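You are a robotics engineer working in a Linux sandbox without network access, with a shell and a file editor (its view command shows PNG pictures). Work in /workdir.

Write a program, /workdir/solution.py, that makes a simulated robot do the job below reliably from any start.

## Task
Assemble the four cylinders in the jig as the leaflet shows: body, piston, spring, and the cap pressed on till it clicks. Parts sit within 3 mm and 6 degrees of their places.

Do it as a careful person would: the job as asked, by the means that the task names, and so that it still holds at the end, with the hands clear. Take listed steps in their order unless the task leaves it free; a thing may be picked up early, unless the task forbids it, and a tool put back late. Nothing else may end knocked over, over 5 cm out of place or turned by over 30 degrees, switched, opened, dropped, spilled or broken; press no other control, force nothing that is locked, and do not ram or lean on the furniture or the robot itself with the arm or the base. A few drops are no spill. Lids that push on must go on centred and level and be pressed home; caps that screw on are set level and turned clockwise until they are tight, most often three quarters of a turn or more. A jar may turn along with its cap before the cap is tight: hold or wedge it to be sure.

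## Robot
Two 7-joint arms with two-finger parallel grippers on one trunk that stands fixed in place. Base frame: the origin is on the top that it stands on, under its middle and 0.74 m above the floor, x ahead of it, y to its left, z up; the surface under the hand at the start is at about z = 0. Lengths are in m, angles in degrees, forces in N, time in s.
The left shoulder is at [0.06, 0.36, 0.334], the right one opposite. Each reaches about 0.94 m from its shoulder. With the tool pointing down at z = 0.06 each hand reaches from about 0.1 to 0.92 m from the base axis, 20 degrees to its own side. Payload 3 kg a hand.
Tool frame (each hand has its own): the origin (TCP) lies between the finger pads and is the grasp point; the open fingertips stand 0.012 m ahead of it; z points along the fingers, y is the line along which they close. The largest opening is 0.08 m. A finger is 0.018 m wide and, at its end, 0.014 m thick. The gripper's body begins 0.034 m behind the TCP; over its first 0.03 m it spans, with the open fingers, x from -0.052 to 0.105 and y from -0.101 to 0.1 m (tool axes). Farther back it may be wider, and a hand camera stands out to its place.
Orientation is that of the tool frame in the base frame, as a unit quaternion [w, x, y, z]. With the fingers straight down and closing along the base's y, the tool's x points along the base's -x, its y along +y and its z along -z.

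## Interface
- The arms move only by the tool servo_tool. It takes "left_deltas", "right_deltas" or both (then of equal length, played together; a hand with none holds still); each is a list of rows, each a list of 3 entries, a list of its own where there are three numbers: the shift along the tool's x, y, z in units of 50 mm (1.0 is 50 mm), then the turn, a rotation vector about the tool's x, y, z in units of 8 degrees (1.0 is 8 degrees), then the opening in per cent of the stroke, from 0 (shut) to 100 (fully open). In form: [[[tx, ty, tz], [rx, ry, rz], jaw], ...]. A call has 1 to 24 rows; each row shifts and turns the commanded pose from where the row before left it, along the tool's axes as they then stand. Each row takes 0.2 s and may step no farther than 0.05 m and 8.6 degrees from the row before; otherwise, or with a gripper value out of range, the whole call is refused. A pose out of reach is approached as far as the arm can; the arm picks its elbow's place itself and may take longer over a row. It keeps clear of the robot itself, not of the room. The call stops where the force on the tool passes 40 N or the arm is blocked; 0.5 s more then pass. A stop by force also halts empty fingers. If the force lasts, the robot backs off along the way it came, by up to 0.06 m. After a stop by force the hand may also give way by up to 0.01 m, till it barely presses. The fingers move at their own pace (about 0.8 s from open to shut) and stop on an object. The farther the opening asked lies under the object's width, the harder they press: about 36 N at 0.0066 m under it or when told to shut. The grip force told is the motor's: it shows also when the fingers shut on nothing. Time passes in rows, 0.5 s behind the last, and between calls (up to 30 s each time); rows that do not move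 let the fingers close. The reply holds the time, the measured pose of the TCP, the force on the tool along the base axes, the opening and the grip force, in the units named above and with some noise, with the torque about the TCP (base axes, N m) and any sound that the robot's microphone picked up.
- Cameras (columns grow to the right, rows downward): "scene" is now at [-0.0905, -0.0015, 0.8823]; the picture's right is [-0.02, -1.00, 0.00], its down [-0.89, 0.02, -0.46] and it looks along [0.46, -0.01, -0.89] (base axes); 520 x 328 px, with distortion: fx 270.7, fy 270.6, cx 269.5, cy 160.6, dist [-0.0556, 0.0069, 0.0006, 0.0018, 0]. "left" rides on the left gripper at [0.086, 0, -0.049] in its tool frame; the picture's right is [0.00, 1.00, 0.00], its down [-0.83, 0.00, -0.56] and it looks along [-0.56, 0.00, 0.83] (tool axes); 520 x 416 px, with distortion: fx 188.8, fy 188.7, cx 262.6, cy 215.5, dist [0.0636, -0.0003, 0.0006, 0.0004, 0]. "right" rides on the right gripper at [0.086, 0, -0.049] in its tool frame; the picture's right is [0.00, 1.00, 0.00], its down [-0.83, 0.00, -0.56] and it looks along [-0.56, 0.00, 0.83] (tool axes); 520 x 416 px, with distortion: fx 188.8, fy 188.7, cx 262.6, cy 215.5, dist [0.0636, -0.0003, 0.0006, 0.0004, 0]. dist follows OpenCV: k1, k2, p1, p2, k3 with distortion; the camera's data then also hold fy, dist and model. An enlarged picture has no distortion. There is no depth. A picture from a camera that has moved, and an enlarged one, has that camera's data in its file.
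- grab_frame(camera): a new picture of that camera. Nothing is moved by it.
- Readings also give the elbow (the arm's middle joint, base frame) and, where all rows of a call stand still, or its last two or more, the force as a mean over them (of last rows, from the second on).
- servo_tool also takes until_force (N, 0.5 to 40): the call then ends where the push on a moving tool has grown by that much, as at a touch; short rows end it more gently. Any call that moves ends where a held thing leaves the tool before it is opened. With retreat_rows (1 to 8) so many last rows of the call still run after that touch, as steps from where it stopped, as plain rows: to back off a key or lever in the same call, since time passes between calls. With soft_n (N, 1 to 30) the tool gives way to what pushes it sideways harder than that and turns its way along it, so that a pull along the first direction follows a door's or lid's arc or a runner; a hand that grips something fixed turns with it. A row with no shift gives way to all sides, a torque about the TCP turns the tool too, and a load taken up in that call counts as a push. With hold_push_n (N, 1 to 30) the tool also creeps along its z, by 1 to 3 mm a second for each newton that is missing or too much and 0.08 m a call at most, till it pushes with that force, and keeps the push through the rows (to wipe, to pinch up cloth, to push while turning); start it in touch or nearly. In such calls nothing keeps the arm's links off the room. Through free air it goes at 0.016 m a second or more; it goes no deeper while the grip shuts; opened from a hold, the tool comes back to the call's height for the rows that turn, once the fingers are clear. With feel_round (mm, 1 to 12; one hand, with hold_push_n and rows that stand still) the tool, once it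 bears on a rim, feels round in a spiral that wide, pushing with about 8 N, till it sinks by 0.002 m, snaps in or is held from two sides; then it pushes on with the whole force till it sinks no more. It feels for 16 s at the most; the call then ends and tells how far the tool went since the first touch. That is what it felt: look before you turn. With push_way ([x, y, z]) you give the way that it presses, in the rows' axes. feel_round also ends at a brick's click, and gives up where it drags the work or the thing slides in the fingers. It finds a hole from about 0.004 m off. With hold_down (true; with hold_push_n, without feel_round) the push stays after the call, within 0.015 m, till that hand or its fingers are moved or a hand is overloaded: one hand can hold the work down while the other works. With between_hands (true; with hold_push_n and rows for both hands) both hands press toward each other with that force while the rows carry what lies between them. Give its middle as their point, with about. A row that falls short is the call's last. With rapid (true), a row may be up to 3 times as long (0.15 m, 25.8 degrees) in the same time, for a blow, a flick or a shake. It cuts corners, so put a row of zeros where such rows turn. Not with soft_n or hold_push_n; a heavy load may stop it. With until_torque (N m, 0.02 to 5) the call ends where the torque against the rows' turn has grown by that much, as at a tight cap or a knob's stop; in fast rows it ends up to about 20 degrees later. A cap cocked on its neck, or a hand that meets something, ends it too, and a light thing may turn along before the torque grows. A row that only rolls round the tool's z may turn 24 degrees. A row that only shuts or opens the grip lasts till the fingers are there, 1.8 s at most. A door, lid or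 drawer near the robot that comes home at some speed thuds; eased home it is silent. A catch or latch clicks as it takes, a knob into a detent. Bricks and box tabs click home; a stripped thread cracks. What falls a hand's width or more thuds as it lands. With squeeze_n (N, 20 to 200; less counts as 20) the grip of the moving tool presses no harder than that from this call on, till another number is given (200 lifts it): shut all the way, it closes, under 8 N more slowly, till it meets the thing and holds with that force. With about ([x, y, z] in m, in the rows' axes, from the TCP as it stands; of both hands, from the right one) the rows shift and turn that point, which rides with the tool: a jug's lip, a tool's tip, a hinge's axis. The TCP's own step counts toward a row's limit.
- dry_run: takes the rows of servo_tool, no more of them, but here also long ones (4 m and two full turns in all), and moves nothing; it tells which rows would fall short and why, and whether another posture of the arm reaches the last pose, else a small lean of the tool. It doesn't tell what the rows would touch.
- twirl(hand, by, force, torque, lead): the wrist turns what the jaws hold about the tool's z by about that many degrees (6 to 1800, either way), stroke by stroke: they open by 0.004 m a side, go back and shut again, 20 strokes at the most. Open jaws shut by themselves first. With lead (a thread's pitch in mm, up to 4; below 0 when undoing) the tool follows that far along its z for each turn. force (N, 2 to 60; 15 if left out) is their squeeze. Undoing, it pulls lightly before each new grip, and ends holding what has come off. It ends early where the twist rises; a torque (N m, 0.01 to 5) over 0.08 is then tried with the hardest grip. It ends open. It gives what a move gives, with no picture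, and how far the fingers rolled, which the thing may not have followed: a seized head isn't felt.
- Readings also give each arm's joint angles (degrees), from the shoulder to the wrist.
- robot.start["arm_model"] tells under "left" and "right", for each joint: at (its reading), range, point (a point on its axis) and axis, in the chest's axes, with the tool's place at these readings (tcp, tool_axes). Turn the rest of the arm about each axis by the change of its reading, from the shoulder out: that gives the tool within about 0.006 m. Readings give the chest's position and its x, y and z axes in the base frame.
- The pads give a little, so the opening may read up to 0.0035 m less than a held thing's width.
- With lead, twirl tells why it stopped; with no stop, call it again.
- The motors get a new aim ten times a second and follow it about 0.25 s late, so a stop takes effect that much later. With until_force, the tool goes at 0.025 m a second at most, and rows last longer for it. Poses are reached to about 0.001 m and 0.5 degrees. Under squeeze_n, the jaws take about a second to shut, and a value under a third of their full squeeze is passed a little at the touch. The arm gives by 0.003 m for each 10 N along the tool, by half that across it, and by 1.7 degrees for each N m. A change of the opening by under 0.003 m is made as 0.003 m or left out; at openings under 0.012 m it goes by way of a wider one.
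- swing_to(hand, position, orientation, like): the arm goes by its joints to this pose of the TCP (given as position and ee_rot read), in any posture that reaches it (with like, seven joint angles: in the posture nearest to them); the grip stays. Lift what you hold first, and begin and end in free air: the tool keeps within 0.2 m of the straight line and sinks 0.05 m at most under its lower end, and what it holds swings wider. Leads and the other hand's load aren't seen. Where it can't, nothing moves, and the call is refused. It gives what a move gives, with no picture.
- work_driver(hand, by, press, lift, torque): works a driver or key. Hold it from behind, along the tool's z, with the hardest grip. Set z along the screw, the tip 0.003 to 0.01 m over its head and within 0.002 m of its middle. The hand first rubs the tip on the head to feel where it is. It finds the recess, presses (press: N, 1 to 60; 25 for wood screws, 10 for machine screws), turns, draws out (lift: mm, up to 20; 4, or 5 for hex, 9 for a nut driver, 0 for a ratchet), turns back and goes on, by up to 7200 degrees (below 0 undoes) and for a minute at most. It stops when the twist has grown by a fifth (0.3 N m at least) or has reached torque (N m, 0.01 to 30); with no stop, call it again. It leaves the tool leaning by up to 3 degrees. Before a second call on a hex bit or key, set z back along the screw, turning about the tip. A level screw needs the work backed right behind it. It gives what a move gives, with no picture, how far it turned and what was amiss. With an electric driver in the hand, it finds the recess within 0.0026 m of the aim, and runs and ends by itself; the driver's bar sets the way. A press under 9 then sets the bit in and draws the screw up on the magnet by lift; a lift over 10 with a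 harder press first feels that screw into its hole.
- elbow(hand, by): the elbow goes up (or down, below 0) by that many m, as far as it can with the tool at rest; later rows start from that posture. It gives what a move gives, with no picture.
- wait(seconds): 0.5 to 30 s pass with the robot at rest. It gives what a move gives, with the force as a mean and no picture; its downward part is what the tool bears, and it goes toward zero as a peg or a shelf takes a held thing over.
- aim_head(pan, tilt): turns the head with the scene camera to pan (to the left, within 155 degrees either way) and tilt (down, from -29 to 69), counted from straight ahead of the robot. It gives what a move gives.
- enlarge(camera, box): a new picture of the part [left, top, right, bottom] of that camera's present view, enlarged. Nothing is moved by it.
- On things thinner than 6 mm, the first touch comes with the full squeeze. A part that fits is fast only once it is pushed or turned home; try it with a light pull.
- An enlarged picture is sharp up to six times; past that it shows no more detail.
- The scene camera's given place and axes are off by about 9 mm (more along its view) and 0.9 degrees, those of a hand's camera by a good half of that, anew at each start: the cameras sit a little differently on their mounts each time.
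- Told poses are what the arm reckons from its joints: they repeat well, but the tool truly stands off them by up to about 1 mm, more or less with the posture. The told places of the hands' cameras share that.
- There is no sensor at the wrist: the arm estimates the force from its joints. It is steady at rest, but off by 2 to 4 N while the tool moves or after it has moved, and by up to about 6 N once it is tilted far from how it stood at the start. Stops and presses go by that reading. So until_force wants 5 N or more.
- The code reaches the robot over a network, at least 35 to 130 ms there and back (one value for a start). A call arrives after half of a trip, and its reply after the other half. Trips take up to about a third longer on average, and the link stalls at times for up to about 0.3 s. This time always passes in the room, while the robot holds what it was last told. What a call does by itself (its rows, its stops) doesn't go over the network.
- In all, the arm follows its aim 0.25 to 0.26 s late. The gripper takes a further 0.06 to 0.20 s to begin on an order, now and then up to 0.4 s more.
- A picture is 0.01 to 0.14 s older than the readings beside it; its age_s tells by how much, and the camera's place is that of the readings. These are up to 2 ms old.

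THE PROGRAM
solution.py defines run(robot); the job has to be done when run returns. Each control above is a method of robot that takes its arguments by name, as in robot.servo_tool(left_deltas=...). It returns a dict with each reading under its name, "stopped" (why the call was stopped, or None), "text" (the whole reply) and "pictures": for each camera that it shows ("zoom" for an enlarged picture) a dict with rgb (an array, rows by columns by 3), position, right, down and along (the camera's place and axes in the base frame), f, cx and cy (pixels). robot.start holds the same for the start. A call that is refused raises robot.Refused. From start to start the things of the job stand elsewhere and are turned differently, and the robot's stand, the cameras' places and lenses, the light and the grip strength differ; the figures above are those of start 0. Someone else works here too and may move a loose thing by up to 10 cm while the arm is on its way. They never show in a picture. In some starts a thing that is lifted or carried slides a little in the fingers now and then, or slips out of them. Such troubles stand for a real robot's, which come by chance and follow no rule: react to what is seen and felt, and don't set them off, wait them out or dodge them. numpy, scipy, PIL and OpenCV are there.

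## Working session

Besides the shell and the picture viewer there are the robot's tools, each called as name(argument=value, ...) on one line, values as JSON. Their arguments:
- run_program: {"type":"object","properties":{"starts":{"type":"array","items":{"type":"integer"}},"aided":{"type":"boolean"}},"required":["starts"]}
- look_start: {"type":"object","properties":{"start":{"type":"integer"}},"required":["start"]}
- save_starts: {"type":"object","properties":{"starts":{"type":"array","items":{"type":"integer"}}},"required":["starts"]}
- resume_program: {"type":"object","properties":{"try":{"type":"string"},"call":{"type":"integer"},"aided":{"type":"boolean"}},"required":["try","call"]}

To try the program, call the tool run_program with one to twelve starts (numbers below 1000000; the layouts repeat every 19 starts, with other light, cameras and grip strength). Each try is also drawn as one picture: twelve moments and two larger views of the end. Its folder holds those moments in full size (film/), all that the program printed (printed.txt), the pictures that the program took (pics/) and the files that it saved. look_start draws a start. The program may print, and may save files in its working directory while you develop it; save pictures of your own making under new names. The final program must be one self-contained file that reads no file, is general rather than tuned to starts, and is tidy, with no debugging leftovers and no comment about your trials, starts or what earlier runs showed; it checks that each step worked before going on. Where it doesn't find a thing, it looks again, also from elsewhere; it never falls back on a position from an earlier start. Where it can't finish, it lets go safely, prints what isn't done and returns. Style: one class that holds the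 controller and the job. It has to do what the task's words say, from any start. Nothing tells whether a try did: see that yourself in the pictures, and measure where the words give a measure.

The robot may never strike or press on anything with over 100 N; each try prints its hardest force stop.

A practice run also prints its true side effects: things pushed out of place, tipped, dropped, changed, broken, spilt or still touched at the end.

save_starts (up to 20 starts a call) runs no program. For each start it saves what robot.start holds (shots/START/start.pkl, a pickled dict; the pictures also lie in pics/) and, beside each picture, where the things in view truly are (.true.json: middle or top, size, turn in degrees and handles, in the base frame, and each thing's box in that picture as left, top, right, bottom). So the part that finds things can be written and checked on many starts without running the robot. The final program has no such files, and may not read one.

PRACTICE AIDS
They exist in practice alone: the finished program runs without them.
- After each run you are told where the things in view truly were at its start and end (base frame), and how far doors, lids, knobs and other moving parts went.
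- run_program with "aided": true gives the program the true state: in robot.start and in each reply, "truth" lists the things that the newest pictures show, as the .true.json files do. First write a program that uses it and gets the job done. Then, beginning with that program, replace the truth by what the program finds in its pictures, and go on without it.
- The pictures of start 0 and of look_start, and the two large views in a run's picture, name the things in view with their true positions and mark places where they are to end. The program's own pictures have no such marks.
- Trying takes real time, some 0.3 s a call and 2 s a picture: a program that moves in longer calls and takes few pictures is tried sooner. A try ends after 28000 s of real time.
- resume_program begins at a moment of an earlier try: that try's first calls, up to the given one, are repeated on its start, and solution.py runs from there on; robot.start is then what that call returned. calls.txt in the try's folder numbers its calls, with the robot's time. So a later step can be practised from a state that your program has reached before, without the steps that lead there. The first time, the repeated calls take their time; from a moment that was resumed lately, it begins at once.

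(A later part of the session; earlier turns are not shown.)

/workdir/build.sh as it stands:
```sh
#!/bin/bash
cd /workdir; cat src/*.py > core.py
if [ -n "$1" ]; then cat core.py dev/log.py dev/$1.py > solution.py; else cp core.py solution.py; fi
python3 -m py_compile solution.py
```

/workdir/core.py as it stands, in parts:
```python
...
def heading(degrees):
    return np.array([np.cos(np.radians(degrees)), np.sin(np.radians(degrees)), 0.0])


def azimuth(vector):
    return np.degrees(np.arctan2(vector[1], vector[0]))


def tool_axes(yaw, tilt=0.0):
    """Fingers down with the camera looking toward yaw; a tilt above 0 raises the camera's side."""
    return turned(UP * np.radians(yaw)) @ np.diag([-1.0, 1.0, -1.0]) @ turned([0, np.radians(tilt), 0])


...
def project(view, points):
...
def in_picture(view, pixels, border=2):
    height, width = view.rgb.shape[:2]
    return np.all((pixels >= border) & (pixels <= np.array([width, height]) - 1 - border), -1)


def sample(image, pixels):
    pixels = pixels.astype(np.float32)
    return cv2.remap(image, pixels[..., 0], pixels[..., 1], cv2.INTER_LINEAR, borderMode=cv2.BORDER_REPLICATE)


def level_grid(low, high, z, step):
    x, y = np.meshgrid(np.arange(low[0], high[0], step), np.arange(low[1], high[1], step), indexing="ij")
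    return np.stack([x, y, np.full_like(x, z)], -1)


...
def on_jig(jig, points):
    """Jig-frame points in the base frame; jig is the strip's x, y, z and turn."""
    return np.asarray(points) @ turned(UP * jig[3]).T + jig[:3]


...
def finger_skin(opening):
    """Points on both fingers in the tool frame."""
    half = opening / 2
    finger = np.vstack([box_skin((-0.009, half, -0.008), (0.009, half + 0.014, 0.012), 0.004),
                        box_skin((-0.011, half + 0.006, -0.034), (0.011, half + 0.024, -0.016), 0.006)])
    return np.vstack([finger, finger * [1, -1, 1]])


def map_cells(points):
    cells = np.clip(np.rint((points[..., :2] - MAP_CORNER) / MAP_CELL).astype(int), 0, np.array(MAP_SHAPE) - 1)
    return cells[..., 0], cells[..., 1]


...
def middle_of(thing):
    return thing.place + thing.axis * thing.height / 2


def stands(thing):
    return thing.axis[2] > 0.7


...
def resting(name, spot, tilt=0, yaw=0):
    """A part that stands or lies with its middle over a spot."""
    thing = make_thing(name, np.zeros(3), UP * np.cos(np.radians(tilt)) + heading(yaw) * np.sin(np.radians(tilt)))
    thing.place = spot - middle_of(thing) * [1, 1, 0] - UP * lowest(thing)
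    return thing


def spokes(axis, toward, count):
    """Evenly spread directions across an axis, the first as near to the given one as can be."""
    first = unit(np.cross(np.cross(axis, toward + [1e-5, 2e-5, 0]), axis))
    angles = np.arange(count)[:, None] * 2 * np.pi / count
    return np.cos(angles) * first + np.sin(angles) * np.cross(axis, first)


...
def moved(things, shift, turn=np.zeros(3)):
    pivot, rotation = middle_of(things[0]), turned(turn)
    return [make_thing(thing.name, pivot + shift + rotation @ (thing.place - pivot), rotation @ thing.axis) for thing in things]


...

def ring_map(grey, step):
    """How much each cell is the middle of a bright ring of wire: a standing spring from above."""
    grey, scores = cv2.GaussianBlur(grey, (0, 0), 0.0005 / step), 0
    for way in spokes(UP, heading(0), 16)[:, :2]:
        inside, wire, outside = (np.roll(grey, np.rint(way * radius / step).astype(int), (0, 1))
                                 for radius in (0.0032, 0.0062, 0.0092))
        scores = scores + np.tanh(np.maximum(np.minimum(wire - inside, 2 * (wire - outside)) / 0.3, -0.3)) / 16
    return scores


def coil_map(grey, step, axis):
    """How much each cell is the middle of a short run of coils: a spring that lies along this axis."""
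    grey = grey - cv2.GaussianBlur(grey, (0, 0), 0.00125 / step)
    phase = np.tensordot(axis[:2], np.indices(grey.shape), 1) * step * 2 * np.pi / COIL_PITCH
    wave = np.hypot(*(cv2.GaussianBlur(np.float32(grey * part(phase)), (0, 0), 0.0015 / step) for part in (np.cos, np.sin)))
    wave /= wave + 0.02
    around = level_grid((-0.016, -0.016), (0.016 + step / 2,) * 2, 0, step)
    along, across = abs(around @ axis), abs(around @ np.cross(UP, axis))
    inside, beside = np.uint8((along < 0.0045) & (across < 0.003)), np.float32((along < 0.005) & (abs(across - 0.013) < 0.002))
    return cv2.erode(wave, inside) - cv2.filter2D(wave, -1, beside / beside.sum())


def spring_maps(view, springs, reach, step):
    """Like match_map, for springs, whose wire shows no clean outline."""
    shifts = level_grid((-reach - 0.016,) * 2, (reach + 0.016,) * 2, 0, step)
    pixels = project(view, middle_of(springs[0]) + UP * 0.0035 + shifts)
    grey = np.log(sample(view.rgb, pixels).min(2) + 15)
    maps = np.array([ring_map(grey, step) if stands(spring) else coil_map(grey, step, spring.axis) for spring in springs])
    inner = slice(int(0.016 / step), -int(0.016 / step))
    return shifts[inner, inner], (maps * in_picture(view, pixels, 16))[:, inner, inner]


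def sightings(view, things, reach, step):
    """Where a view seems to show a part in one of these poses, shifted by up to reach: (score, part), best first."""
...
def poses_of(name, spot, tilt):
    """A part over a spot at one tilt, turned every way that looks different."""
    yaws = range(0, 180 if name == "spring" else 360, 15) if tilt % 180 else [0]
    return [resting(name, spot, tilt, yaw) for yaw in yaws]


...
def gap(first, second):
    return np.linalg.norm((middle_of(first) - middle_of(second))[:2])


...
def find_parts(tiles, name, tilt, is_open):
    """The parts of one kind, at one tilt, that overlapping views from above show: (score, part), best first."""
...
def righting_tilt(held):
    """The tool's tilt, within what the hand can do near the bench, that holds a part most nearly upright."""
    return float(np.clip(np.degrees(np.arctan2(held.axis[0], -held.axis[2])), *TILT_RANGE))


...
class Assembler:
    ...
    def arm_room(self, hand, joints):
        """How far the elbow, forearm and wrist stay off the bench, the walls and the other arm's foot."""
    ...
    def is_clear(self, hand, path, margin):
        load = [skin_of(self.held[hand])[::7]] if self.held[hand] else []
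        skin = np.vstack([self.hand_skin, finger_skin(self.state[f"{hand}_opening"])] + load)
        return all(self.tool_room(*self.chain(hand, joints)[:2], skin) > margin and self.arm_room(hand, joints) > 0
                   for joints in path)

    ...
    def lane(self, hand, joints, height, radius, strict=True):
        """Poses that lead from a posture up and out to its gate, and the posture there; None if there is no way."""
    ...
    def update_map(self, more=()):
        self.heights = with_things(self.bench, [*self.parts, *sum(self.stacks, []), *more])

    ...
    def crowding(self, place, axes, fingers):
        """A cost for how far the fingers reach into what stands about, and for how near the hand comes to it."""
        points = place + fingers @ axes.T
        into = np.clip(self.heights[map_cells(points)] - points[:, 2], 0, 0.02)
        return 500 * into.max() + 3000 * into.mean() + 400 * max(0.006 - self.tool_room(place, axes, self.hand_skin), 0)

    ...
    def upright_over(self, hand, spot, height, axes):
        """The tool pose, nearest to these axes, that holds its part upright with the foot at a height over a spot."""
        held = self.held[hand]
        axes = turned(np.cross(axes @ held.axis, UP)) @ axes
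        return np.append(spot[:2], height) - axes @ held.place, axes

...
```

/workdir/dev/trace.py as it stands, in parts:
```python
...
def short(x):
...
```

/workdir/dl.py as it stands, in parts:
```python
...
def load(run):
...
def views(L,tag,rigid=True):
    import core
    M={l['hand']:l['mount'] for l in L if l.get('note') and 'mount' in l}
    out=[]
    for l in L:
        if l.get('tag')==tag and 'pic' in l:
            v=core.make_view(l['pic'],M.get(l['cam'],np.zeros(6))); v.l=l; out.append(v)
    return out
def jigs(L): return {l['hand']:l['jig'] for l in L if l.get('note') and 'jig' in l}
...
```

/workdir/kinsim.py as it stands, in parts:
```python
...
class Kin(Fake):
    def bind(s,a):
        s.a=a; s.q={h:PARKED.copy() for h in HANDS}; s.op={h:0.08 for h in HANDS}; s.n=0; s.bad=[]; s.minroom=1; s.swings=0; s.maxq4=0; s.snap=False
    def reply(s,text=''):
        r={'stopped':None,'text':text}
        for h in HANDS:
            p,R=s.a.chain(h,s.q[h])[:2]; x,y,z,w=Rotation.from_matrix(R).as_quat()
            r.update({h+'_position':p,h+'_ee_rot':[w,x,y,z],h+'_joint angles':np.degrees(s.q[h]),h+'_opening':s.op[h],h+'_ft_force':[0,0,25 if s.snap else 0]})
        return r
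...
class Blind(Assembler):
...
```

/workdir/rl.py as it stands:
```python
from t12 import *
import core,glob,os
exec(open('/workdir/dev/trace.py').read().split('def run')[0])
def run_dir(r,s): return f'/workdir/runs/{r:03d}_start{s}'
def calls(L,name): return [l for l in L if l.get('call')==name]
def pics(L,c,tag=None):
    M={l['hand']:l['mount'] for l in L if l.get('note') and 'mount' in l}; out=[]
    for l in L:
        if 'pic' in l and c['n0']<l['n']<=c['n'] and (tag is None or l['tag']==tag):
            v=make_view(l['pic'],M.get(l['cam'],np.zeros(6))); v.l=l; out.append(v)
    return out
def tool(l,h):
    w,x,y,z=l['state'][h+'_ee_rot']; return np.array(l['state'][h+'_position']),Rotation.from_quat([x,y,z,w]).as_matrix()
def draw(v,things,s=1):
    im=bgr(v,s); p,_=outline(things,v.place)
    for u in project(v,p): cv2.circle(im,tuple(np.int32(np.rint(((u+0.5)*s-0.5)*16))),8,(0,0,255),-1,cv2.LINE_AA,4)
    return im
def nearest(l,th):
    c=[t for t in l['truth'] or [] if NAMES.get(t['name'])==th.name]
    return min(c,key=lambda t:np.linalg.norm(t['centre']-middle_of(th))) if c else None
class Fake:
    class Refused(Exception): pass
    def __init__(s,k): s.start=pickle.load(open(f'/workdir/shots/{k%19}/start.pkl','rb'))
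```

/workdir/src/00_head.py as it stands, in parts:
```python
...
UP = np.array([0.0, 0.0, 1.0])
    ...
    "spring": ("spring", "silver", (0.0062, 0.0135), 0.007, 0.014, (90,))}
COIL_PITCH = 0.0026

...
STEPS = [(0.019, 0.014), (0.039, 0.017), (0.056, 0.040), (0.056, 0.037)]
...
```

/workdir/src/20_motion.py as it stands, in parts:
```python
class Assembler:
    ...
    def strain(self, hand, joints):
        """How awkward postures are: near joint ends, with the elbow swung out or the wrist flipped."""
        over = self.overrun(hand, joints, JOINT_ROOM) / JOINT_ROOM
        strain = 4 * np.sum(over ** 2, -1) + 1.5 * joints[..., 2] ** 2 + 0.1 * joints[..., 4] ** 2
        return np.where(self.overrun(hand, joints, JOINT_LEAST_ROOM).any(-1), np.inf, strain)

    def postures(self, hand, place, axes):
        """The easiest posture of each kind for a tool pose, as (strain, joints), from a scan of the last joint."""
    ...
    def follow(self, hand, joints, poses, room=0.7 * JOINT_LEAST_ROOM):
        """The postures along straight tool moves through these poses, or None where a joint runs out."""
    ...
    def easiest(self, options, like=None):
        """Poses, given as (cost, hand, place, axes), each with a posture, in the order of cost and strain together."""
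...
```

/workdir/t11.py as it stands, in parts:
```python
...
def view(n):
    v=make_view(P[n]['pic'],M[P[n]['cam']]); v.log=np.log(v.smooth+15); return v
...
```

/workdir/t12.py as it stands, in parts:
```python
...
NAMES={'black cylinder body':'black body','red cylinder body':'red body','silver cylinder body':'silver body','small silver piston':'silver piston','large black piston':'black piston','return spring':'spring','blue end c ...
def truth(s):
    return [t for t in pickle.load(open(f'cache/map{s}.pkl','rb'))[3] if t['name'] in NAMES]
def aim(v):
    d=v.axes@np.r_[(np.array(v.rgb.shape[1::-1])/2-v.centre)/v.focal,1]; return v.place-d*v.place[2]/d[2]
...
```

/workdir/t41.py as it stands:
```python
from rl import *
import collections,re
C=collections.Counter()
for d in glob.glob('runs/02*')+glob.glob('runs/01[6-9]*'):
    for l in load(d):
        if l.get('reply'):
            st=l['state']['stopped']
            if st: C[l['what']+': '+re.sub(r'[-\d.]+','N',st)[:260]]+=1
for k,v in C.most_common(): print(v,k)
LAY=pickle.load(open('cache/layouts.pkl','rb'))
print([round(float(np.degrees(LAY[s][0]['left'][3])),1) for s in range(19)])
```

```bash
cd /workdir && sed -i "s#glob.glob('runs/01\[6-9\]\*')#glob.glob('runs/01[6-8]*')#" t41.py && python3 t41.py; cat > t42.py <<'E'
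from kinsim import *
R=Kin(2); a=Blind(R); R.bind(a); a.state=R.reply()
for r in (0.2,0.22,0.24,0.26,0.28,0.3,0.32):
    p=np.array([0.06+r,-0.36,0.06]); o=[]
    for tilt in (-22,-10,0,15,30,42,46):
        st=[(s,yaw,q) for yaw in range(0,360,15) for s,q in a.postures('right',p,tool_axes(yaw,tilt))]
        s,yaw,q=min(st,key=lambda x:x[0]) if st else (9,0,np.zeros(7))
        o.append(f"{tilt}:{s:.1f}@{yaw}(q3 {np.degrees(q[2]):.0f} q4 {np.degrees(q[3]):.0f})")
    print(r,*o)
print(np.degrees(a.arm['right'].range).round())
E
python3 t42.py
```

```text
144 servo_tool: stopped in row N (left hand): the arm was blocked (hand on something outside); the commanded pose is now the measured one
67 servo_tool: stopped in row N (right hand): the arm was blocked (hand on something outside); the commanded pose is now the measured one
57 servo_tool: stopped in row N (right hand): the force on the tool passed its limit at N N (the readings are from after the stop); the commanded pose is now the measured one
53 servo_tool: stopped in row N (left hand): the force on the tool passed its limit at N N (the readings are from after the stop); the commanded pose is now the measured one
15 servo_tool: stopped in row N (right hand): the force on the tool changed by as much as was asked; the commanded pose now lies on the row's line, as far along as the tool got
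15 servo_tool: stopped in row N (left hand): the force on the tool changed by as much as was asked; the commanded pose now lies on the row's line, as far along as the tool got
11 servo_tool: stopped in row N (left hand): the arm was blocked; the commanded pose is now the measured one
7 servo_tool: stopped in row N (right hand): the arm was blocked; the commanded pose is now the measured one
3 swing_to: stopped (right hand): the force on the tool passed its limit at N N (the readings are from after the stop); the commanded pose is now the measured one
1 servo_tool: stopped in row N (right hand): it sank and bears again, or is held from two sides; the commanded pose is now the measured one
1 servo_tool: stopped in row N (left hand): it sank and bears again, or is held from two sides; the commanded pose is now the measured one
[0.0, 0.1, -0.1, -0.0, 0.0, -0.1, -0.1, -0.1, -0.1, -0.0, -0.3, 0.1, 0.1, -0.1, -0.1, -0.1, -0.1, 0.0, -0.1]
0.2 -22:1.1@90(q3 17 q4 160) -10:0.9@240(q3 12 q4 158) 0:1.9@150(q3 -32 q4 162) 15:0.8@285(q3 5 q4 158) 30:1.2@270(q3 21 q4 156) 42:0.7@0(q3 5 q4 162) 46:0.3@0(q3 4 q4 159)
0.22 -22:0.8@90(q3 14 q4 157) -10:0.7@255(q3 5 q4 156) 0:1.4@120(q3 -32 q4 159) 15:0.7@285(q3 1 q4 155) 30:1.2@255(q3 29 q4 159) 42:0.2@0(q3 4 q4 159) 46:0.0@0(q3 3 q4 156)
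0.24 -22:0.9@270(q3 -13 q4 153) -10:0.6@90(q3 -2 q4 155) 0:1.2@150(q3 -32 q4 155) 15:0.6@270(q3 1 q4 156) 30:0.9@255(q3 24 q4 158) 42:0.0@0(q3 3 q4 155) 46:0.0@15(q3 0 q4 153)
0.26 -22:0.7@75(q3 14 q4 158) -10:0.6@75(q3 -3 q4 155) 0:1.1@165(q3 -32 q4 151) 15:0.6@255(q3 7 q4 157) 30:0.4@0(q3 5 q4 160) 42:0.0@0(q3 3 q4 151) 46:0.0@0(q3 3 q4 149)
0.28 -22:0.6@285(q3 -11 q4 154) -10:0.5@300(q3 5 q4 155) 0:1.1@225(q3 32 q4 148) 15:0.5@255(q3 -3 q4 154) 30:0.1@0(q3 4 q4 156) 42:0.0@0(q3 3 q4 148) 46:0.0@0(q3 2 q4 145)
0.3 -22:0.2@180(q3 1 q4 159) -10:0.5@315(q3 6 q4 155) 0:1.2@270(q3 31 q4 144) 15:0.4@240(q3 3 q4 156) 30:0.0@15(q3 2 q4 153) 42:0.0@345(q3 1 q4 145) 46:0.0@0(q3 2 q4 141)
0.32 -22:0.0@180(q3 1 q4 155) -10:0.4@15(q3 -5 q4 155) 0:1.5@15(q3 31 q4 140) 15:0.3@0(q3 3 q4 160) 30:0.0@0(q3 3 q4 149) 42:0.0@15(q3 -0 q4 141) 46:0.0@0(q3 2 q4 137)
[[-164.  164.]
 [ -99.   99.]
 [-164.  164.]
 [   6.  174.]
 [-164.  164.]
 [ -33.  179.]
 [-209.  119.]]
```

```bash
cd /workdir && cat > t42.py <<'E'
from kinsim import *
L=load(run_dir(20,2))
R=Kin(2); a=Blind(R); R.bind(a); a.state=R.reply()
a.bench=np.float32([l for l in L if 'bench' in l][0]['bench'])
for c in calls(L,'insert'):
    if c['n0'] in (248,):
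        a.stacks,a.seats,a.parts,a.held=c['stacks'],c['seats'],c['parts'],c['held']; a.update_map(); hand,seat=c['args']
        R.op[hand]=0.007; a.state=R.reply()
        held, (entry, home) = a.held[hand], STEPS[len(a.stacks[seat])]
        poses = [a.upright_over(hand, a.seats[seat].place, home + 0.002, tool_axes(yaw, righting_tilt(held))) for yaw in range(0, 360, 15)]
        fingers=finger_skin(0.021)
        opts=[(a.crowding(*p,fingers),hand,*p) for p in poses]; print([round(o[0],1) for o in opts])
        for ch in itertools.islice(a.easiest(opts),14):
            h,p,R_,q=ch; o=[]
            for rise in (0.02,0.035,0.05,0.07):
                path=a.follow(h,q,[(p+UP*rise,R_)])
                o.append('nofollow' if not path else 'unclear' if not a.is_clear(h,path[-1:],0.01) else 'nolane' if not a.lane(h,path[-1],0.15,0) else 'ok')
            print(short(R_),short(q),round(float(a.strain(h,q)),2),round(a.arm_room(h,q),3),o)
E
python3 t42.py
```

```text
[np.float64(0.0), np.float64(0.0), np.float64(0.0), np.float64(0.0), np.float64(0.0), np.float64(0.0), np.float64(0.0), np.float64(0.0), np.float64(0.0), np.float64(0.0), np.float64(0.0), np.float64(0.0), np.float64(0.0), np.float64(0.0), np.float64(0.0), np.float64(0.0), np.float64(0.0), np.float64(0.0), np.float64(0.0), np.float64(0.0), np.float64(0.0), np.float64(0.0), np.float64(0.0), np.float64(0.0)]
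R(yaw 90 tilt -10) q[0, 15, 2, 156, -133, -13, 45] 0.58 0.048 ['unclear', 'nolane', 'nolane', 'nolane']
R(yaw -45 tilt -10) q[49, 15, -3, 156, 133, -13, -42] 0.59 0.048 ['unclear', 'nolane', 'nolane', 'nolane']
R(yaw -60 tilt -10) q[37, 17, 8, 154, 134, -17, -30] 0.58 0.048 ['unclear', 'nolane', 'nolane', 'nolane']
R(yaw 105 tilt -10) q[12, 17, -9, 154, -134, -17, 33] 0.58 0.048 ['unclear', 'nolane', 'nolane', 'nolane']
R(yaw -75 tilt -10) q[36, 18, 5, 150, 145, -19, -30] 0.69 0.048 ['unclear', 'nolane', 'nolane', 'nofollow']
R(yaw 120 tilt -10) q[12, 18, -6, 150, -145, -19, 33] 0.69 0.048 ['unclear', 'nolane', 'nolane', 'nofollow']
R(yaw 75 tilt -10) q[-13, 14, 16, 157, -138, -9, 66] 0.77 0.048 ['unclear', 'nolane', 'nolane', 'nolane']
R(yaw -30 tilt -10) q[61, 14, -16, 157, 138, -9, -63] 0.77 0.048 ['unclear', 'nolane', 'nolane', 'nolane']
R(yaw 30 tilt -10) q[30, 9, 5, 159, 147, -3, -142] 0.88 0.048 ['unclear', 'nofollow', 'nofollow', 'nofollow']
R(yaw 60 tilt -10) q[-17, 14, 22, 157, -145, -6, 90] 0.95 0.048 ['unclear', 'nolane', 'nolane', 'nolane']
R(yaw -15 tilt -10) q[65, 14, -22, 157, 145, -6, -87] 0.96 0.048 ['unclear', 'nolane', 'nolane', 'nolane']
R(yaw 15 tilt -10) q[51, 10, -13, 159, 147, -3, -123] 0.95 0.048 ['unclear', 'nofollow', 'nofollow', 'nofollow']
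R(yaw -0 tilt -10) q[62, 12, -21, 158, 147, -4, -106] 1.03 0.048 ['unclear', 'nolane', 'nolane', 'nofollow']
R(yaw -90 tilt -10) q[27, 20, 12, 148, 146, -22, -18] 1.05 0.048 ['unclear', 'nolane', 'nofollow', 'nofollow']
```

```bash
cd /workdir && cat > t43.py <<'E'
from rl import *
import core
def busy(grey,step):
    g=cv2.GaussianBlur(grey,(0,0),0.00025/step); d=g-cv2.GaussianBlur(grey,(0,0),0.0007/step)
    return np.log(cv2.GaussianBlur(abs(d),(0,0),0.0004/step)+0.01)
def maps(v,th,reach=0.012,step=0.00025):
    shifts = level_grid((-reach - 0.016,) * 2, (reach + 0.016,) * 2, 0, step)
    pixels = project(v, middle_of(th) + UP * 0.0035 + shifts)
    grey = np.log(sample(v.rgb, pixels).min(2) + 15)
    inner = slice(int(0.016 / step), -int(0.016 / step))
    return shifts[inner,inner],ring_map(grey,step)[inner,inner],ring_map(busy(grey,step)/2,step)[inner,inner]
def best(sh,m):
    i=np.unravel_index(np.argmax(m),m.shape); w=np.maximum(m-0.8*m[i],0); return f"{m[i]:.2f}@{np.round(np.tensordot(w,sh,2)[:2]/max(w.sum(),1e-9)*1e3,1)}"
for d in sorted(glob.glob('runs/020*')):
    L=load(d)
    for c in calls(L,'measure'):
        th=c['args'][1][0]
        if th.name=='spring':
            for v in pics(L,c,'measure'):
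                sh,a,b=maps(v,resting('spring',middle_of(th)*[1,1,0]))
                print(d[-2:],c['n'],'UP' if stands(th) else 'LY',best(sh,a),best(sh,b),best(sh,(a+b)/2))
    # screws on the jig seen in seat close-ups
    J=jigs(L)
    for c in calls(L,'measure'):
        th=c['args'][1][0]
        if th.name=='seat':
            for v in pics(L,c,'measure'):
                for p in ([0.0,0.133,0],[0.066,0.133,0],[0.0,-0.133,0],[0.066,-0.133,0]):
                    p=on_jig(J[c['args'][0]],p)
                    if in_picture(v,project(v,p),40):
                        sh,a,b=maps(v,resting('spring',p*[1,1,0]+UP*0.004)); print('   screw',best(sh,a),best(sh,b),best(sh,(a+b)/2))
E
python3 t43.py
```

```text
t0 271 UP 0.95@[0.9 1.2] 0.99@[1.  1.4] 0.97@[0.9 1.2]
t0 291 UP 0.82@[-0.1  0.1] 0.98@[0.4 0.1] 0.89@[0.  0.1]
t0 313 UP 0.91@[0.6 0.1] 0.56@[0.9 0.1] 0.73@[0.8 0.1]
t0 332 LY 0.16@[-0.5  4.8] 0.32@[ -3.8 -10.5] 0.12@[0.6 5.8]
t0 348 LY 0.80@[0.4 5.6] 0.98@[0.3 5.1] 0.89@[0.3 5.5]
t0 363 UP 0.83@[-0.  -1.4] 0.98@[-0.  -1.8] 0.90@[-0.  -1.5]
   screw 0.58@[-0.7 -0.5] 0.38@[ 5.1 -0.9] 0.22@[-0.8 -0.8]
   screw 0.26@[-1.7  1.6] 0.35@[-6.6 -0.1] 0.07@[-1.8 -6.9]
t2 844 UP 0.96@[ 0.4 -0.7] 0.97@[ 0.4 -0.5] 0.96@[ 0.4 -0.6]
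t2 866 UP 0.93@[-0.5 -0.1] 0.98@[-0.2 -0.2] 0.95@[-0.4 -0.1]
t2 886 UP 0.93@[0.1 1.1] 0.97@[0.4 0.9] 0.95@[0.2 1. ]
   screw 0.42@[-1.2 -1. ] 0.32@[-3.1 -3.3] 0.10@[-0.1 -4.4]
t5 272 UP 0.82@[-0.1  1.6] 0.97@[-0.5  1.7] 0.88@[-0.3  1.6]
t5 290 UP 0.84@[-0.2  0.7] 0.99@[0.1 0.6] 0.91@[-0.1  0.7]
t5 308 LY 0.10@[-0.4 -8. ] 0.23@[-2.7 -7.8] 0.13@[ -1.1 -10.3]
t5 321 UP 0.11@[-7.6  0.8] 0.21@[-9.1  3.7] 0.07@[-9.5  3.5]
t5 333 LY 0.16@[1.5 5.3] 0.28@[10.9 -3.6] 0.08@[11.4 -2.4]
t5 350 UP 0.84@[ 3.3 -0.6] 0.98@[ 3.5 -0.8] 0.91@[ 3.4 -0.7]
t5 369 LY 0.20@[-0.6 -7.7] 0.32@[-7.2  6.5] 0.10@[-7.1  7.1]
t5 406 LY 0.22@[-1.2 -6.8] 0.29@[-4.7 -2. ] 0.10@[-10.2  -1.5]
t5 427 LY 0.86@[-6.  -0.8] 0.82@[-5.2 -1.2] 0.75@[-5.7 -0.9]
t5 439 UP 0.86@[-0.1 -0. ] 0.44@[ 0.4 -0.1] 0.64@[ 0.1 -0. ]
   screw 0.39@[-1.8 -1. ] 0.36@[-7.4  0. ] 0.11@[-6.6 -0.1]
   screw 0.36@[-1.7  1.8] 0.37@[-4.8  2.6] 0.13@[-0.2 -9.6]
t8 279 UP 0.91@[0.9 1. ] 0.99@[1.  0.8] 0.95@[0.9 0.9]
t8 298 UP 0.84@[0.4 0. ] 0.98@[0.2 0.1] 0.91@[0.3 0. ]
t8 317 UP 0.33@[-1.4 -1.2] 0.53@[-0.8 -2.7] 0.35@[-0.6 -2.2]
t8 327 UP 0.28@[-0.8 -0.7] 0.87@[-0.6 -1.2] 0.56@[-0.7 -1. ]
t8 338 UP 0.32@[-2.3 -1.2] 0.54@[-1.9 -2.4] 0.38@[-1.8 -2.1]
t8 363 LY 0.16@[ 0.5 -3.6] 0.32@[-0.7 -8.4] 0.13@[2.7 8.8]
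t8 378 UP -0.00@[0. 0.] 0.10@[2.7 1.8] 0.03@[5.1 1.8]
t8 401 LY 0.22@[-7.6  1.1] 0.28@[8.2 1.4] 0.10@[-1.2 11.3]
t8 421 UP 0.85@[ 1.1 -3.1] 0.98@[ 1.  -3.6] 0.91@[ 1.1 -3.2]
t8 516 LY 0.30@[ 0.5 -3.1] 0.41@[3.1 5.3] 0.23@[-2.1  8.2]
t8 555 LY 0.28@[-2.8  2. ] 0.44@[-2.9  6.2] 0.13@[-8.3  0.4]
t8 742 LY 0.53@[-0.3 -5.5] 0.41@[1.1 8.4] 0.21@[-2.1  7.1]
   screw 0.39@[-2.5 -0.4] 0.35@[-0.9 -5.9] 0.10@[ 1.7 10.7]
   screw 0.30@[-0.8  1.3] 0.33@[ 3.  -1.6] 0.12@[ 4.4 -0.8]
```

```bash
cd /workdir && cat > t44.py <<'E'
from rl import *
def coil_run(view, middle):
    around = level_grid((-0.007, -0.007), (0.0071, 0.0071), 0, 0.00025)
    grey = np.log(sample(view.rgb, project(view, middle + UP * 0.005 + around)).min(2) + 15)
    weights = np.maximum(1 - np.sum(around ** 2, 2) ** 2 / 0.007 ** 4, 0)
    ripple = grey - ndimage.gaussian_filter(grey, 5)
    ways = spokes(UP, heading(0), 180)[:90]
    out=[]
    for pitch in (0.0023,0.0024,0.0025,0.0026,0.0027,0.0028):
        waves = abs(np.tensordot(weights * ripple, np.exp(2j * np.pi * around @ ways.T / pitch), 2))
        out.append((waves.max() / np.sqrt(0.5*weights.sum() * np.sum(weights * ripple ** 2)),pitch,ways[np.argmax(waves)]))
    return out
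if __name__=='__main__':
  for d in sorted(glob.glob('runs/020*')):
    L=load(d)
    for c in calls(L,'measure'):
        th=c['args'][1][0]
        if th.name=='spring':
            for v in pics(L,c,'measure'):
                g=poses_of('spring',middle_of(th)*[1,1,0],90)
                s=sightings(v,g,0.02,0.0005)
                for sc,t in s[:2]:
                    o=coil_run(v,middle_of(t)); tr=nearest(v.l,t)
                    print(d[-2:],c['n'],'UP' if stands(th) else 'LY',f"{sc:.2f} yaw {azimuth(t.axis)%180:.0f} ->",np.round([x[0] for x in o],2),f"{azimuth(o[2][2]):.0f}",tr and (np.round((middle_of(t)-tr['centre'])*1e3,1)[:2],tr['tilt'],(tr['yaw']+90)%180))
E
python3 t44.py
```

```text
t0 332 LY 0.67 yaw 165 -> [0.49 0.52 0.49 0.42 0.33 0.24] 162 (array([-0.1, -0. ]), 90, 157.0)
t5 308 LY 0.68 yaw 90 -> [0.62 0.62 0.56 0.46 0.35 0.24] 88 (array([-1.4, -1.4]), 90, 84.0)
t5 321 UP 0.63 yaw 0 -> [0.66 0.63 0.57 0.48 0.38 0.29] 178 (array([-0.1,  1.6]), 90, 176.0)
t5 333 LY 0.67 yaw 0 -> [0.51 0.53 0.51 0.44 0.36 0.27] 0 (array([ 0.6, -0.1]), 90, 176.0)
t5 369 LY 0.63 yaw 0 -> [0.59 0.53 0.45 0.34 0.25 0.18] 0 (array([1.7, 2.4]), 90, 178.0)
t5 406 LY 0.49 yaw 165 -> [0.46 0.43 0.37 0.3  0.24 0.2 ] 4 (array([1.1, 1.4]), 90, 178.0)
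t5 406 LY 0.44 yaw 0 -> [0.44 0.39 0.31 0.22 0.17 0.17] 4 (array([ 4.4, -2.2]), 90, 178.0)
t8 363 LY 0.58 yaw 0 -> [0.58 0.58 0.54 0.46 0.37 0.27] 174 (array([-1.5, -0.1]), 90, 170.0)
t8 401 LY 0.54 yaw 105 -> [0.49 0.5  0.47 0.4  0.32 0.23] 96 (array([-0.8, -0.7]), 90, 90.0)
t8 516 LY 0.44 yaw 90 -> [0.08 0.07 0.08 0.11 0.16 0.21] 90 None
t8 555 LY 0.44 yaw 90 -> [0.1  0.08 0.07 0.11 0.16 0.22] 64 (array([ 28.2, -99.3]), 180, 48.0)
t8 742 LY 0.42 yaw 90 -> [0.19 0.17 0.2  0.26 0.32 0.36] 90 (array([-225. , -365.2]), 0, 155.0)
t8 742 LY 0.40 yaw 90 -> [0.12 0.09 0.12 0.15 0.18 0.25] 154 (array([-225.1, -367.7]), 0, 155.0)
```

```bash
cd /workdir && cat > t45.py <<'E'
from t12 import *
import core
from multiprocessing import Pool
from t44 import coil_run
cv2.setNumThreads(1)
ring0=core.ring_map
def busy(grey,step):
    g=cv2.GaussianBlur(grey,(0,0),0.00025/step); d=g-cv2.GaussianBlur(grey,(0,0),0.0007/step)
    return np.log(cv2.GaussianBlur(abs(d),(0,0),0.0004/step)+0.01)
core.least_score=lambda t:0.25
def one(s):
    L=load(f'cache/s{s}'); V=views(L,'tile'); T=truth(s); H,_,J,_=pickle.load(open(f'cache/map{s}.pkl','rb')); t0=time.time()
    for v in V: v.spot=aim(v)*[1,1,0]; v.reach=0.12
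    low=ndimage.minimum_filter(H,9)<0.06; out=[]
    known=[resting(NAMES[t['name']],np.array(t['centre'])) for t in T if 'spring' not in t['name']]
    def is_open(th):
        return low[map_cells(middle_of(th))] and all(gap(th,k)>0.8*(k.width+th.width)/2+0.004 for k in known)
    for key,tilt in [('ring',0),('avg',0),('p26',90),('p235',90)]:
        core.ring_map=ring0 if key=='ring' else lambda g,st:(ring0(g,st)+ring0(busy(g,st)/2,st))/2
        core.COIL_PITCH=0.0026 if key=='p26' else 0.00235
        for sc,th in core.find_parts(V,'spring',tilt,is_open)[:8]:
            t=min(T,key=lambda t:np.linalg.norm(np.array(t['centre'][:2])-middle_of(th)[:2])); d=(middle_of(th)-t['centre'])*1e3
            ok=np.hypot(*d[:2])<8 and NAMES[t['name']]=='spring'
            if ok and (t['tilt']>45)!=(tilt>45): continue
            out.append((s,key,tilt,sc,ok,d,middle_of(th)-J['left'][:3]))
    return out
if __name__=='__main__':
    O=sum(Pool(2).map(one,range(19)),[]); print()
    for key in sorted({o[1:3] for o in O}):
        g=[o for o in O if o[1:3]==key and o[4]]; b=sorted([o for o in O if o[1:3]==key and not o[4]],key=lambda o:-o[3])
        n=sum(NAMES[t['name']]=='spring' and (t['tilt']>45)==(key[1]>45) for s in range(19) for t in truth(s))
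        d=np.array([o[5] for o in g])
        print(key,len(g),'of',n,'scores',np.sort([o[3] for o in g])[:8].round(2),'d',d.min(0).round(1),d.max(0).round(1),'false',len(b),[(o[0],round(o[3],2),o[6][:2].round(2).tolist()) for o in b[:7]])
E
time python3 t45.py
```

```text
('avg', 0) 64 of 65 scores [0.6  0.63 0.64 0.67 0.67 0.69 0.69 0.7 ] d [-2.5 -1.  -7. ] [1.2 2.3 3. ] false 22 [(1, 0.36, [0.01, 0.48]), (1, 0.34, [0.08, 0.48]), (12, 0.34, [0.01, 0.48]), (11, 0.33, [0.08, 0.55]), (15, 0.33, [0.08, 0.48]), (11, 0.33, [0.01, 0.48]), (11, 0.32, [0.08, 0.48])]
('p235', 90) 11 of 11 scores [0.48 0.61 0.66 0.67 0.71 0.72 0.72 0.73] d [-1.8 -2.   0. ] [4.4 2.4 3. ] false 124 [(10, 0.51, [0.05, 0.12]), (5, 0.49, [0.05, -0.02]), (7, 0.49, [0.05, -0.02]), (7, 0.49, [0.05, 0.12]), (1, 0.48, [0.12, 0.47]), (9, 0.47, [-0.16, 0.36]), (1, 0.47, [0.14, 0.43])]
('p26', 90) 11 of 11 scores [0.48 0.57 0.64 0.65 0.67 0.7  0.71 0.72] d [-1.8 -2.   0. ] [3.6 3.1 3. ] false 127 [(9, 0.5, [-0.16, 0.36]), (10, 0.5, [-0.0, 0.13]), (1, 0.49, [0.14, 0.43]), (1, 0.48, [0.11, 0.53]), (1, 0.48, [-0.01, 0.43]), (17, 0.47, [0.15, 0.02]), (5, 0.46, [-0.01, 0.43])]
('ring', 0) 64 of 65 scores [0.73 0.79 0.8  0.85 0.86 0.87 0.88 0.89] d [-2.2 -1.3 -7. ] [2.3 2.7 3. ] false 88 [(0, 0.54, [-0.0, 0.13]), (14, 0.54, [-0.0, 0.13]), (10, 0.54, [-0.0, 0.13]), (3, 0.54, [-0.0, 0.13]), (0, 0.53, [-0.0, -0.13]), (5, 0.52, [-0.0, 0.13]), (7, 0.52, [-0.0, 0.13])]
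real	5m34.428s
user	10m49.703s
sys	0m11.959s
```

```bash
cd /workdir && python3 - <<'E'
s=open('src/16_find.py').read()
old=s[s.index('def ring_map'):s.index('def coil_map')]
new='''def ring_map(grey, step):
    """How much each cell is the middle of a bright, glittering ring of wire: a standing spring from above."""
    def blurred(image, by):
        return cv2.GaussianBlur(image, (0, 0), by / step)

    glitter = np.log(blurred(abs(blurred(grey, 0.00025) - blurred(grey, 0.0007)), 0.0004) + 0.01) / 2
    cues, scores = blurred(np.dstack([grey, glitter]), 0.0005), 0
    for way in spokes(UP, heading(0), 16)[:, :2]:
        inside, wire, outside = (np.roll(cues, np.rint(way * radius / step).astype(int), (0, 1))
                                 for radius in (0.0032, 0.0062, 0.0092))
        scores = scores + np.tanh(np.maximum(np.minimum(wire - inside, 2 * (wire - outside)) / 0.3, -0.3))
    return scores.mean(2) / 16


'''
s=s.replace(old,new)
old=s[s.index('def spring_maps'):s.index('def spring_maps')+len('def spring_maps')]
new='''def fit_coils(view, spring):
    """How evenly a lying spring is striped, and the spring turned square to its stripes."""
    around = level_grid((-0.007,) * 2, (0.0071,) * 2, 0, 0.00025)
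    grey = np.log(sample(view.rgb, project(view, middle_of(spring) + UP * 0.005 + around)).min(2) + 15)
    ripple, weights = grey - ndimage.gaussian_filter(grey, 5), np.maximum(1 - np.sum((around / 0.007) ** 2, 2) ** 2, 0)
    ways = spokes(UP, heading(0), 180)[:90]
    waves = abs(np.tensordot(weights * ripple, np.exp(2j * np.pi * around @ ways.T / COIL_PITCH), 2))
    evenness = waves.max() / np.sqrt(weights.sum() * np.sum(weights * ripple ** 2) / 2 + 1e-9)
    return float(evenness), moved([spring], 0, UP * np.radians(azimuth(ways[np.argmax(waves)]) - COIL_SLANT - azimuth(spring.axis)))[0]


def spring_maps'''
s=s.replace(old,new)
open('src/16_find.py','w').write(s)
s=open('src/00_head.py').read()
s=s.replace("COIL_PITCH = 0.0026","COIL_PITCH, COIL_SLANT = 0.00235, 4")
open('src/00_head.py','w').write(s)
E
./build.sh trace; cat > t45.py <<'E'
from t12 import *
import core
from multiprocessing import Pool
cv2.setNumThreads(1)
def one(s):
    L=load(f'cache/s{s}'); V=views(L,'tile'); T=truth(s); H,_,J,_=pickle.load(open(f'cache/map{s}.pkl','rb')); t0=time.time()
    for v in V: v.spot=aim(v)*[1,1,0]; v.reach=0.12
    out=[]
    for v in V:
        for sc,th in sightings(v,poses_of('spring',v.spot+UP*0.003,90),0.12,0.001):
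            t=min(T,key=lambda t:np.linalg.norm(np.array(t['centre'][:2])-middle_of(th)[:2])); d=(middle_of(th)-t['centre'])*1e3
            ok=np.hypot(*d[:2])<8 and NAMES[t['name']]=='spring'
            ev,f=fit_coils(v,th)
            out.append((s,ok,t['tilt'],round(sc,2),round(ev,2),np.round(t['centre'][:2],2).tolist(),round((azimuth(f.axis)-t['yaw'])%180-90),(middle_of(th)-J['left'][:3])[:2].round(2).tolist()))
    for t in T:
        if 'spring' in t['name'] and t['tilt']<45:
            sc=[max([x[0] for x in sightings(v,[resting('spring',np.array(t['centre'])*[1,1,0]+UP*0.003)],0.006,0.001)]+[0]) for v in V if in_picture(v,project(v,np.array(t['centre'])),16)]
            if max(sc+[0])<0.6: print(s,t,sc)
    return out
if __name__=='__main__':
    O=sum(Pool(2).map(one,range(19)),[]); print()
    for k in sorted({(o[0],tuple(o[5])) for o in O if o[1]}): print(k,[o[2:5]+o[6:7] for o in O if o[1] and (o[0],tuple(o[5]))==k])
    b=sorted([o for o in O if not o[1]],key=lambda o:-o[4]); print(len(b),[(o[0],o[3],o[4],o[7]) for o in b[:14]])
    b=sorted([o for o in O if not o[1]],key=lambda o:-o[4]-o[3]); print([(o[0],o[3],o[4],o[7]) for o in b[:8]])
E
time python3 t45.py
```

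```text
(0, (0.39, 0.07)) [(90, 0.72, 0.78, -1), (90, 0.69, 0.64, 3), (90, 0.66, 0.69, -3), (90, 0.68, 0.62, 3)]
(1, (0.14, -0.22)) [(90, 0.61, 0.62, 3), (90, 0.61, 0.63, -1)]
(1, (0.4, -0.34)) [(90, 0.43, 0.57, -2), (90, 0.67, 0.74, 0), (90, 0.44, 0.54, 2), (90, 0.55, 0.63, -2)]
(1, (0.52, 0.03)) [(0, 0.35, 0.14, -16)]
(2, (0.44, 0.1)) [(90, 0.66, 0.66, -3), (90, 0.71, 0.73, -5), (90, 0.7, 0.69, -3), (90, 0.69, 0.73, -1)]
(5, (0.37, -0.32)) [(90, 0.77, 0.73, 2), (90, 0.79, 0.74, -2), (90, 0.78, 0.8, 0), (90, 0.75, 0.79, -2)]
(5, (0.57, -0.36)) [(90, 0.8, 0.66, 0), (90, 0.8, 0.66, -2)]
(6, (0.31, -0.17)) [(0, 0.33, 0.1, 52)]
(6, (0.37, 0.03)) [(0, 0.33, 0.15, 87)]
(6, (0.52, 0.18)) [(0, 0.32, 0.11, 20)]
(8, (0.37, -0.06)) [(90, 0.7, 0.61, 2), (90, 0.68, 0.65, 0), (90, 0.69, 0.66, -4), (90, 0.72, 0.79, 0)]
(10, (0.21, -0.04)) [(0, 0.33, 0.15, 22)]
(10, (0.48, -0.07)) [(90, 0.45, 0.45, 2), (90, 0.48, 0.54, 2)]
(11, (0.29, -0.1)) [(0, 0.3, 0.15, -28)]
(11, (0.38, -0.05)) [(0, 0.31, 0.15, -40)]
(12, (0.28, 0.04)) [(0, 0.34, 0.17, -23), (0, 0.35, 0.17, 83), (0, 0.31, 0.12, 27)]
(12, (0.49, -0.18)) [(0, 0.31, 0.11, 13)]
(13, (0.4, -0.05)) [(90, 0.66, 0.69, 1), (90, 0.54, 0.56, -1), (90, 0.56, 0.71, -1), (90, 0.6, 0.64, -1)]
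(14, (0.37, 0.0)) [(0, 0.32, 0.26, -7)]
(15, (0.39, -0.18)) [(0, 0.35, 0.1, -21)]
(15, (0.46, 0.05)) [(90, 0.73, 0.84, 0), (90, 0.72, 0.87, 0)]
(17, (0.24, 0.2)) [(0, 0.32, 0.19, -53), (0, 0.36, 0.19, 69), (0, 0.38, 0.15, -43)]
(17, (0.34, 0.04)) [(0, 0.3, 0.19, -73), (0, 0.43, 0.22, -1)]
(18, (0.37, 0.26)) [(90, 0.67, 0.56, -6), (90, 0.6, 0.5, 2), (90, 0.64, 0.66, 0), (90, 0.73, 0.73, 0)]
984 [(3, 0.44, 0.55, [0.11, 0.21]), (5, 0.51, 0.55, [0.12, 0.32]), (7, 0.46, 0.55, [0.11, 0.34]), (17, 0.34, 0.54, [0.26, 0.24]), (5, 0.49, 0.53, [0.14, 0.2]), (10, 0.45, 0.53, [0.08, 0.35]), (16, 0.39, 0.53, [0.12, 0.2]), (0, 0.43, 0.52, [0.09, 0.37]), (4, 0.41, 0.52, [0.11, 0.21]), (5, 0.51, 0.52, [0.15, 0.32]), (7, 0.4, 0.52, [0.12, 0.33]), (7, 0.53, 0.52, [0.14, 0.35]), (10, 0.48, 0.52, [0.11, 0.21]), (15, 0.45, 0.52, [0.11, 0.2])]
[(5, 0.51, 0.55, [0.12, 0.32]), (7, 0.53, 0.52, [0.14, 0.35]), (5, 0.51, 0.52, [0.15, 0.32]), (10, 0.55, 0.48, [0.07, 0.33]), (5, 0.49, 0.53, [0.14, 0.2]), (5, 0.51, 0.5, [0.15, 0.31]), (7, 0.46, 0.55, [0.11, 0.34]), (10, 0.48, 0.52, [0.11, 0.21])]
real	2m50.616s
user	5m34.333s
sys	0m4.212s
```

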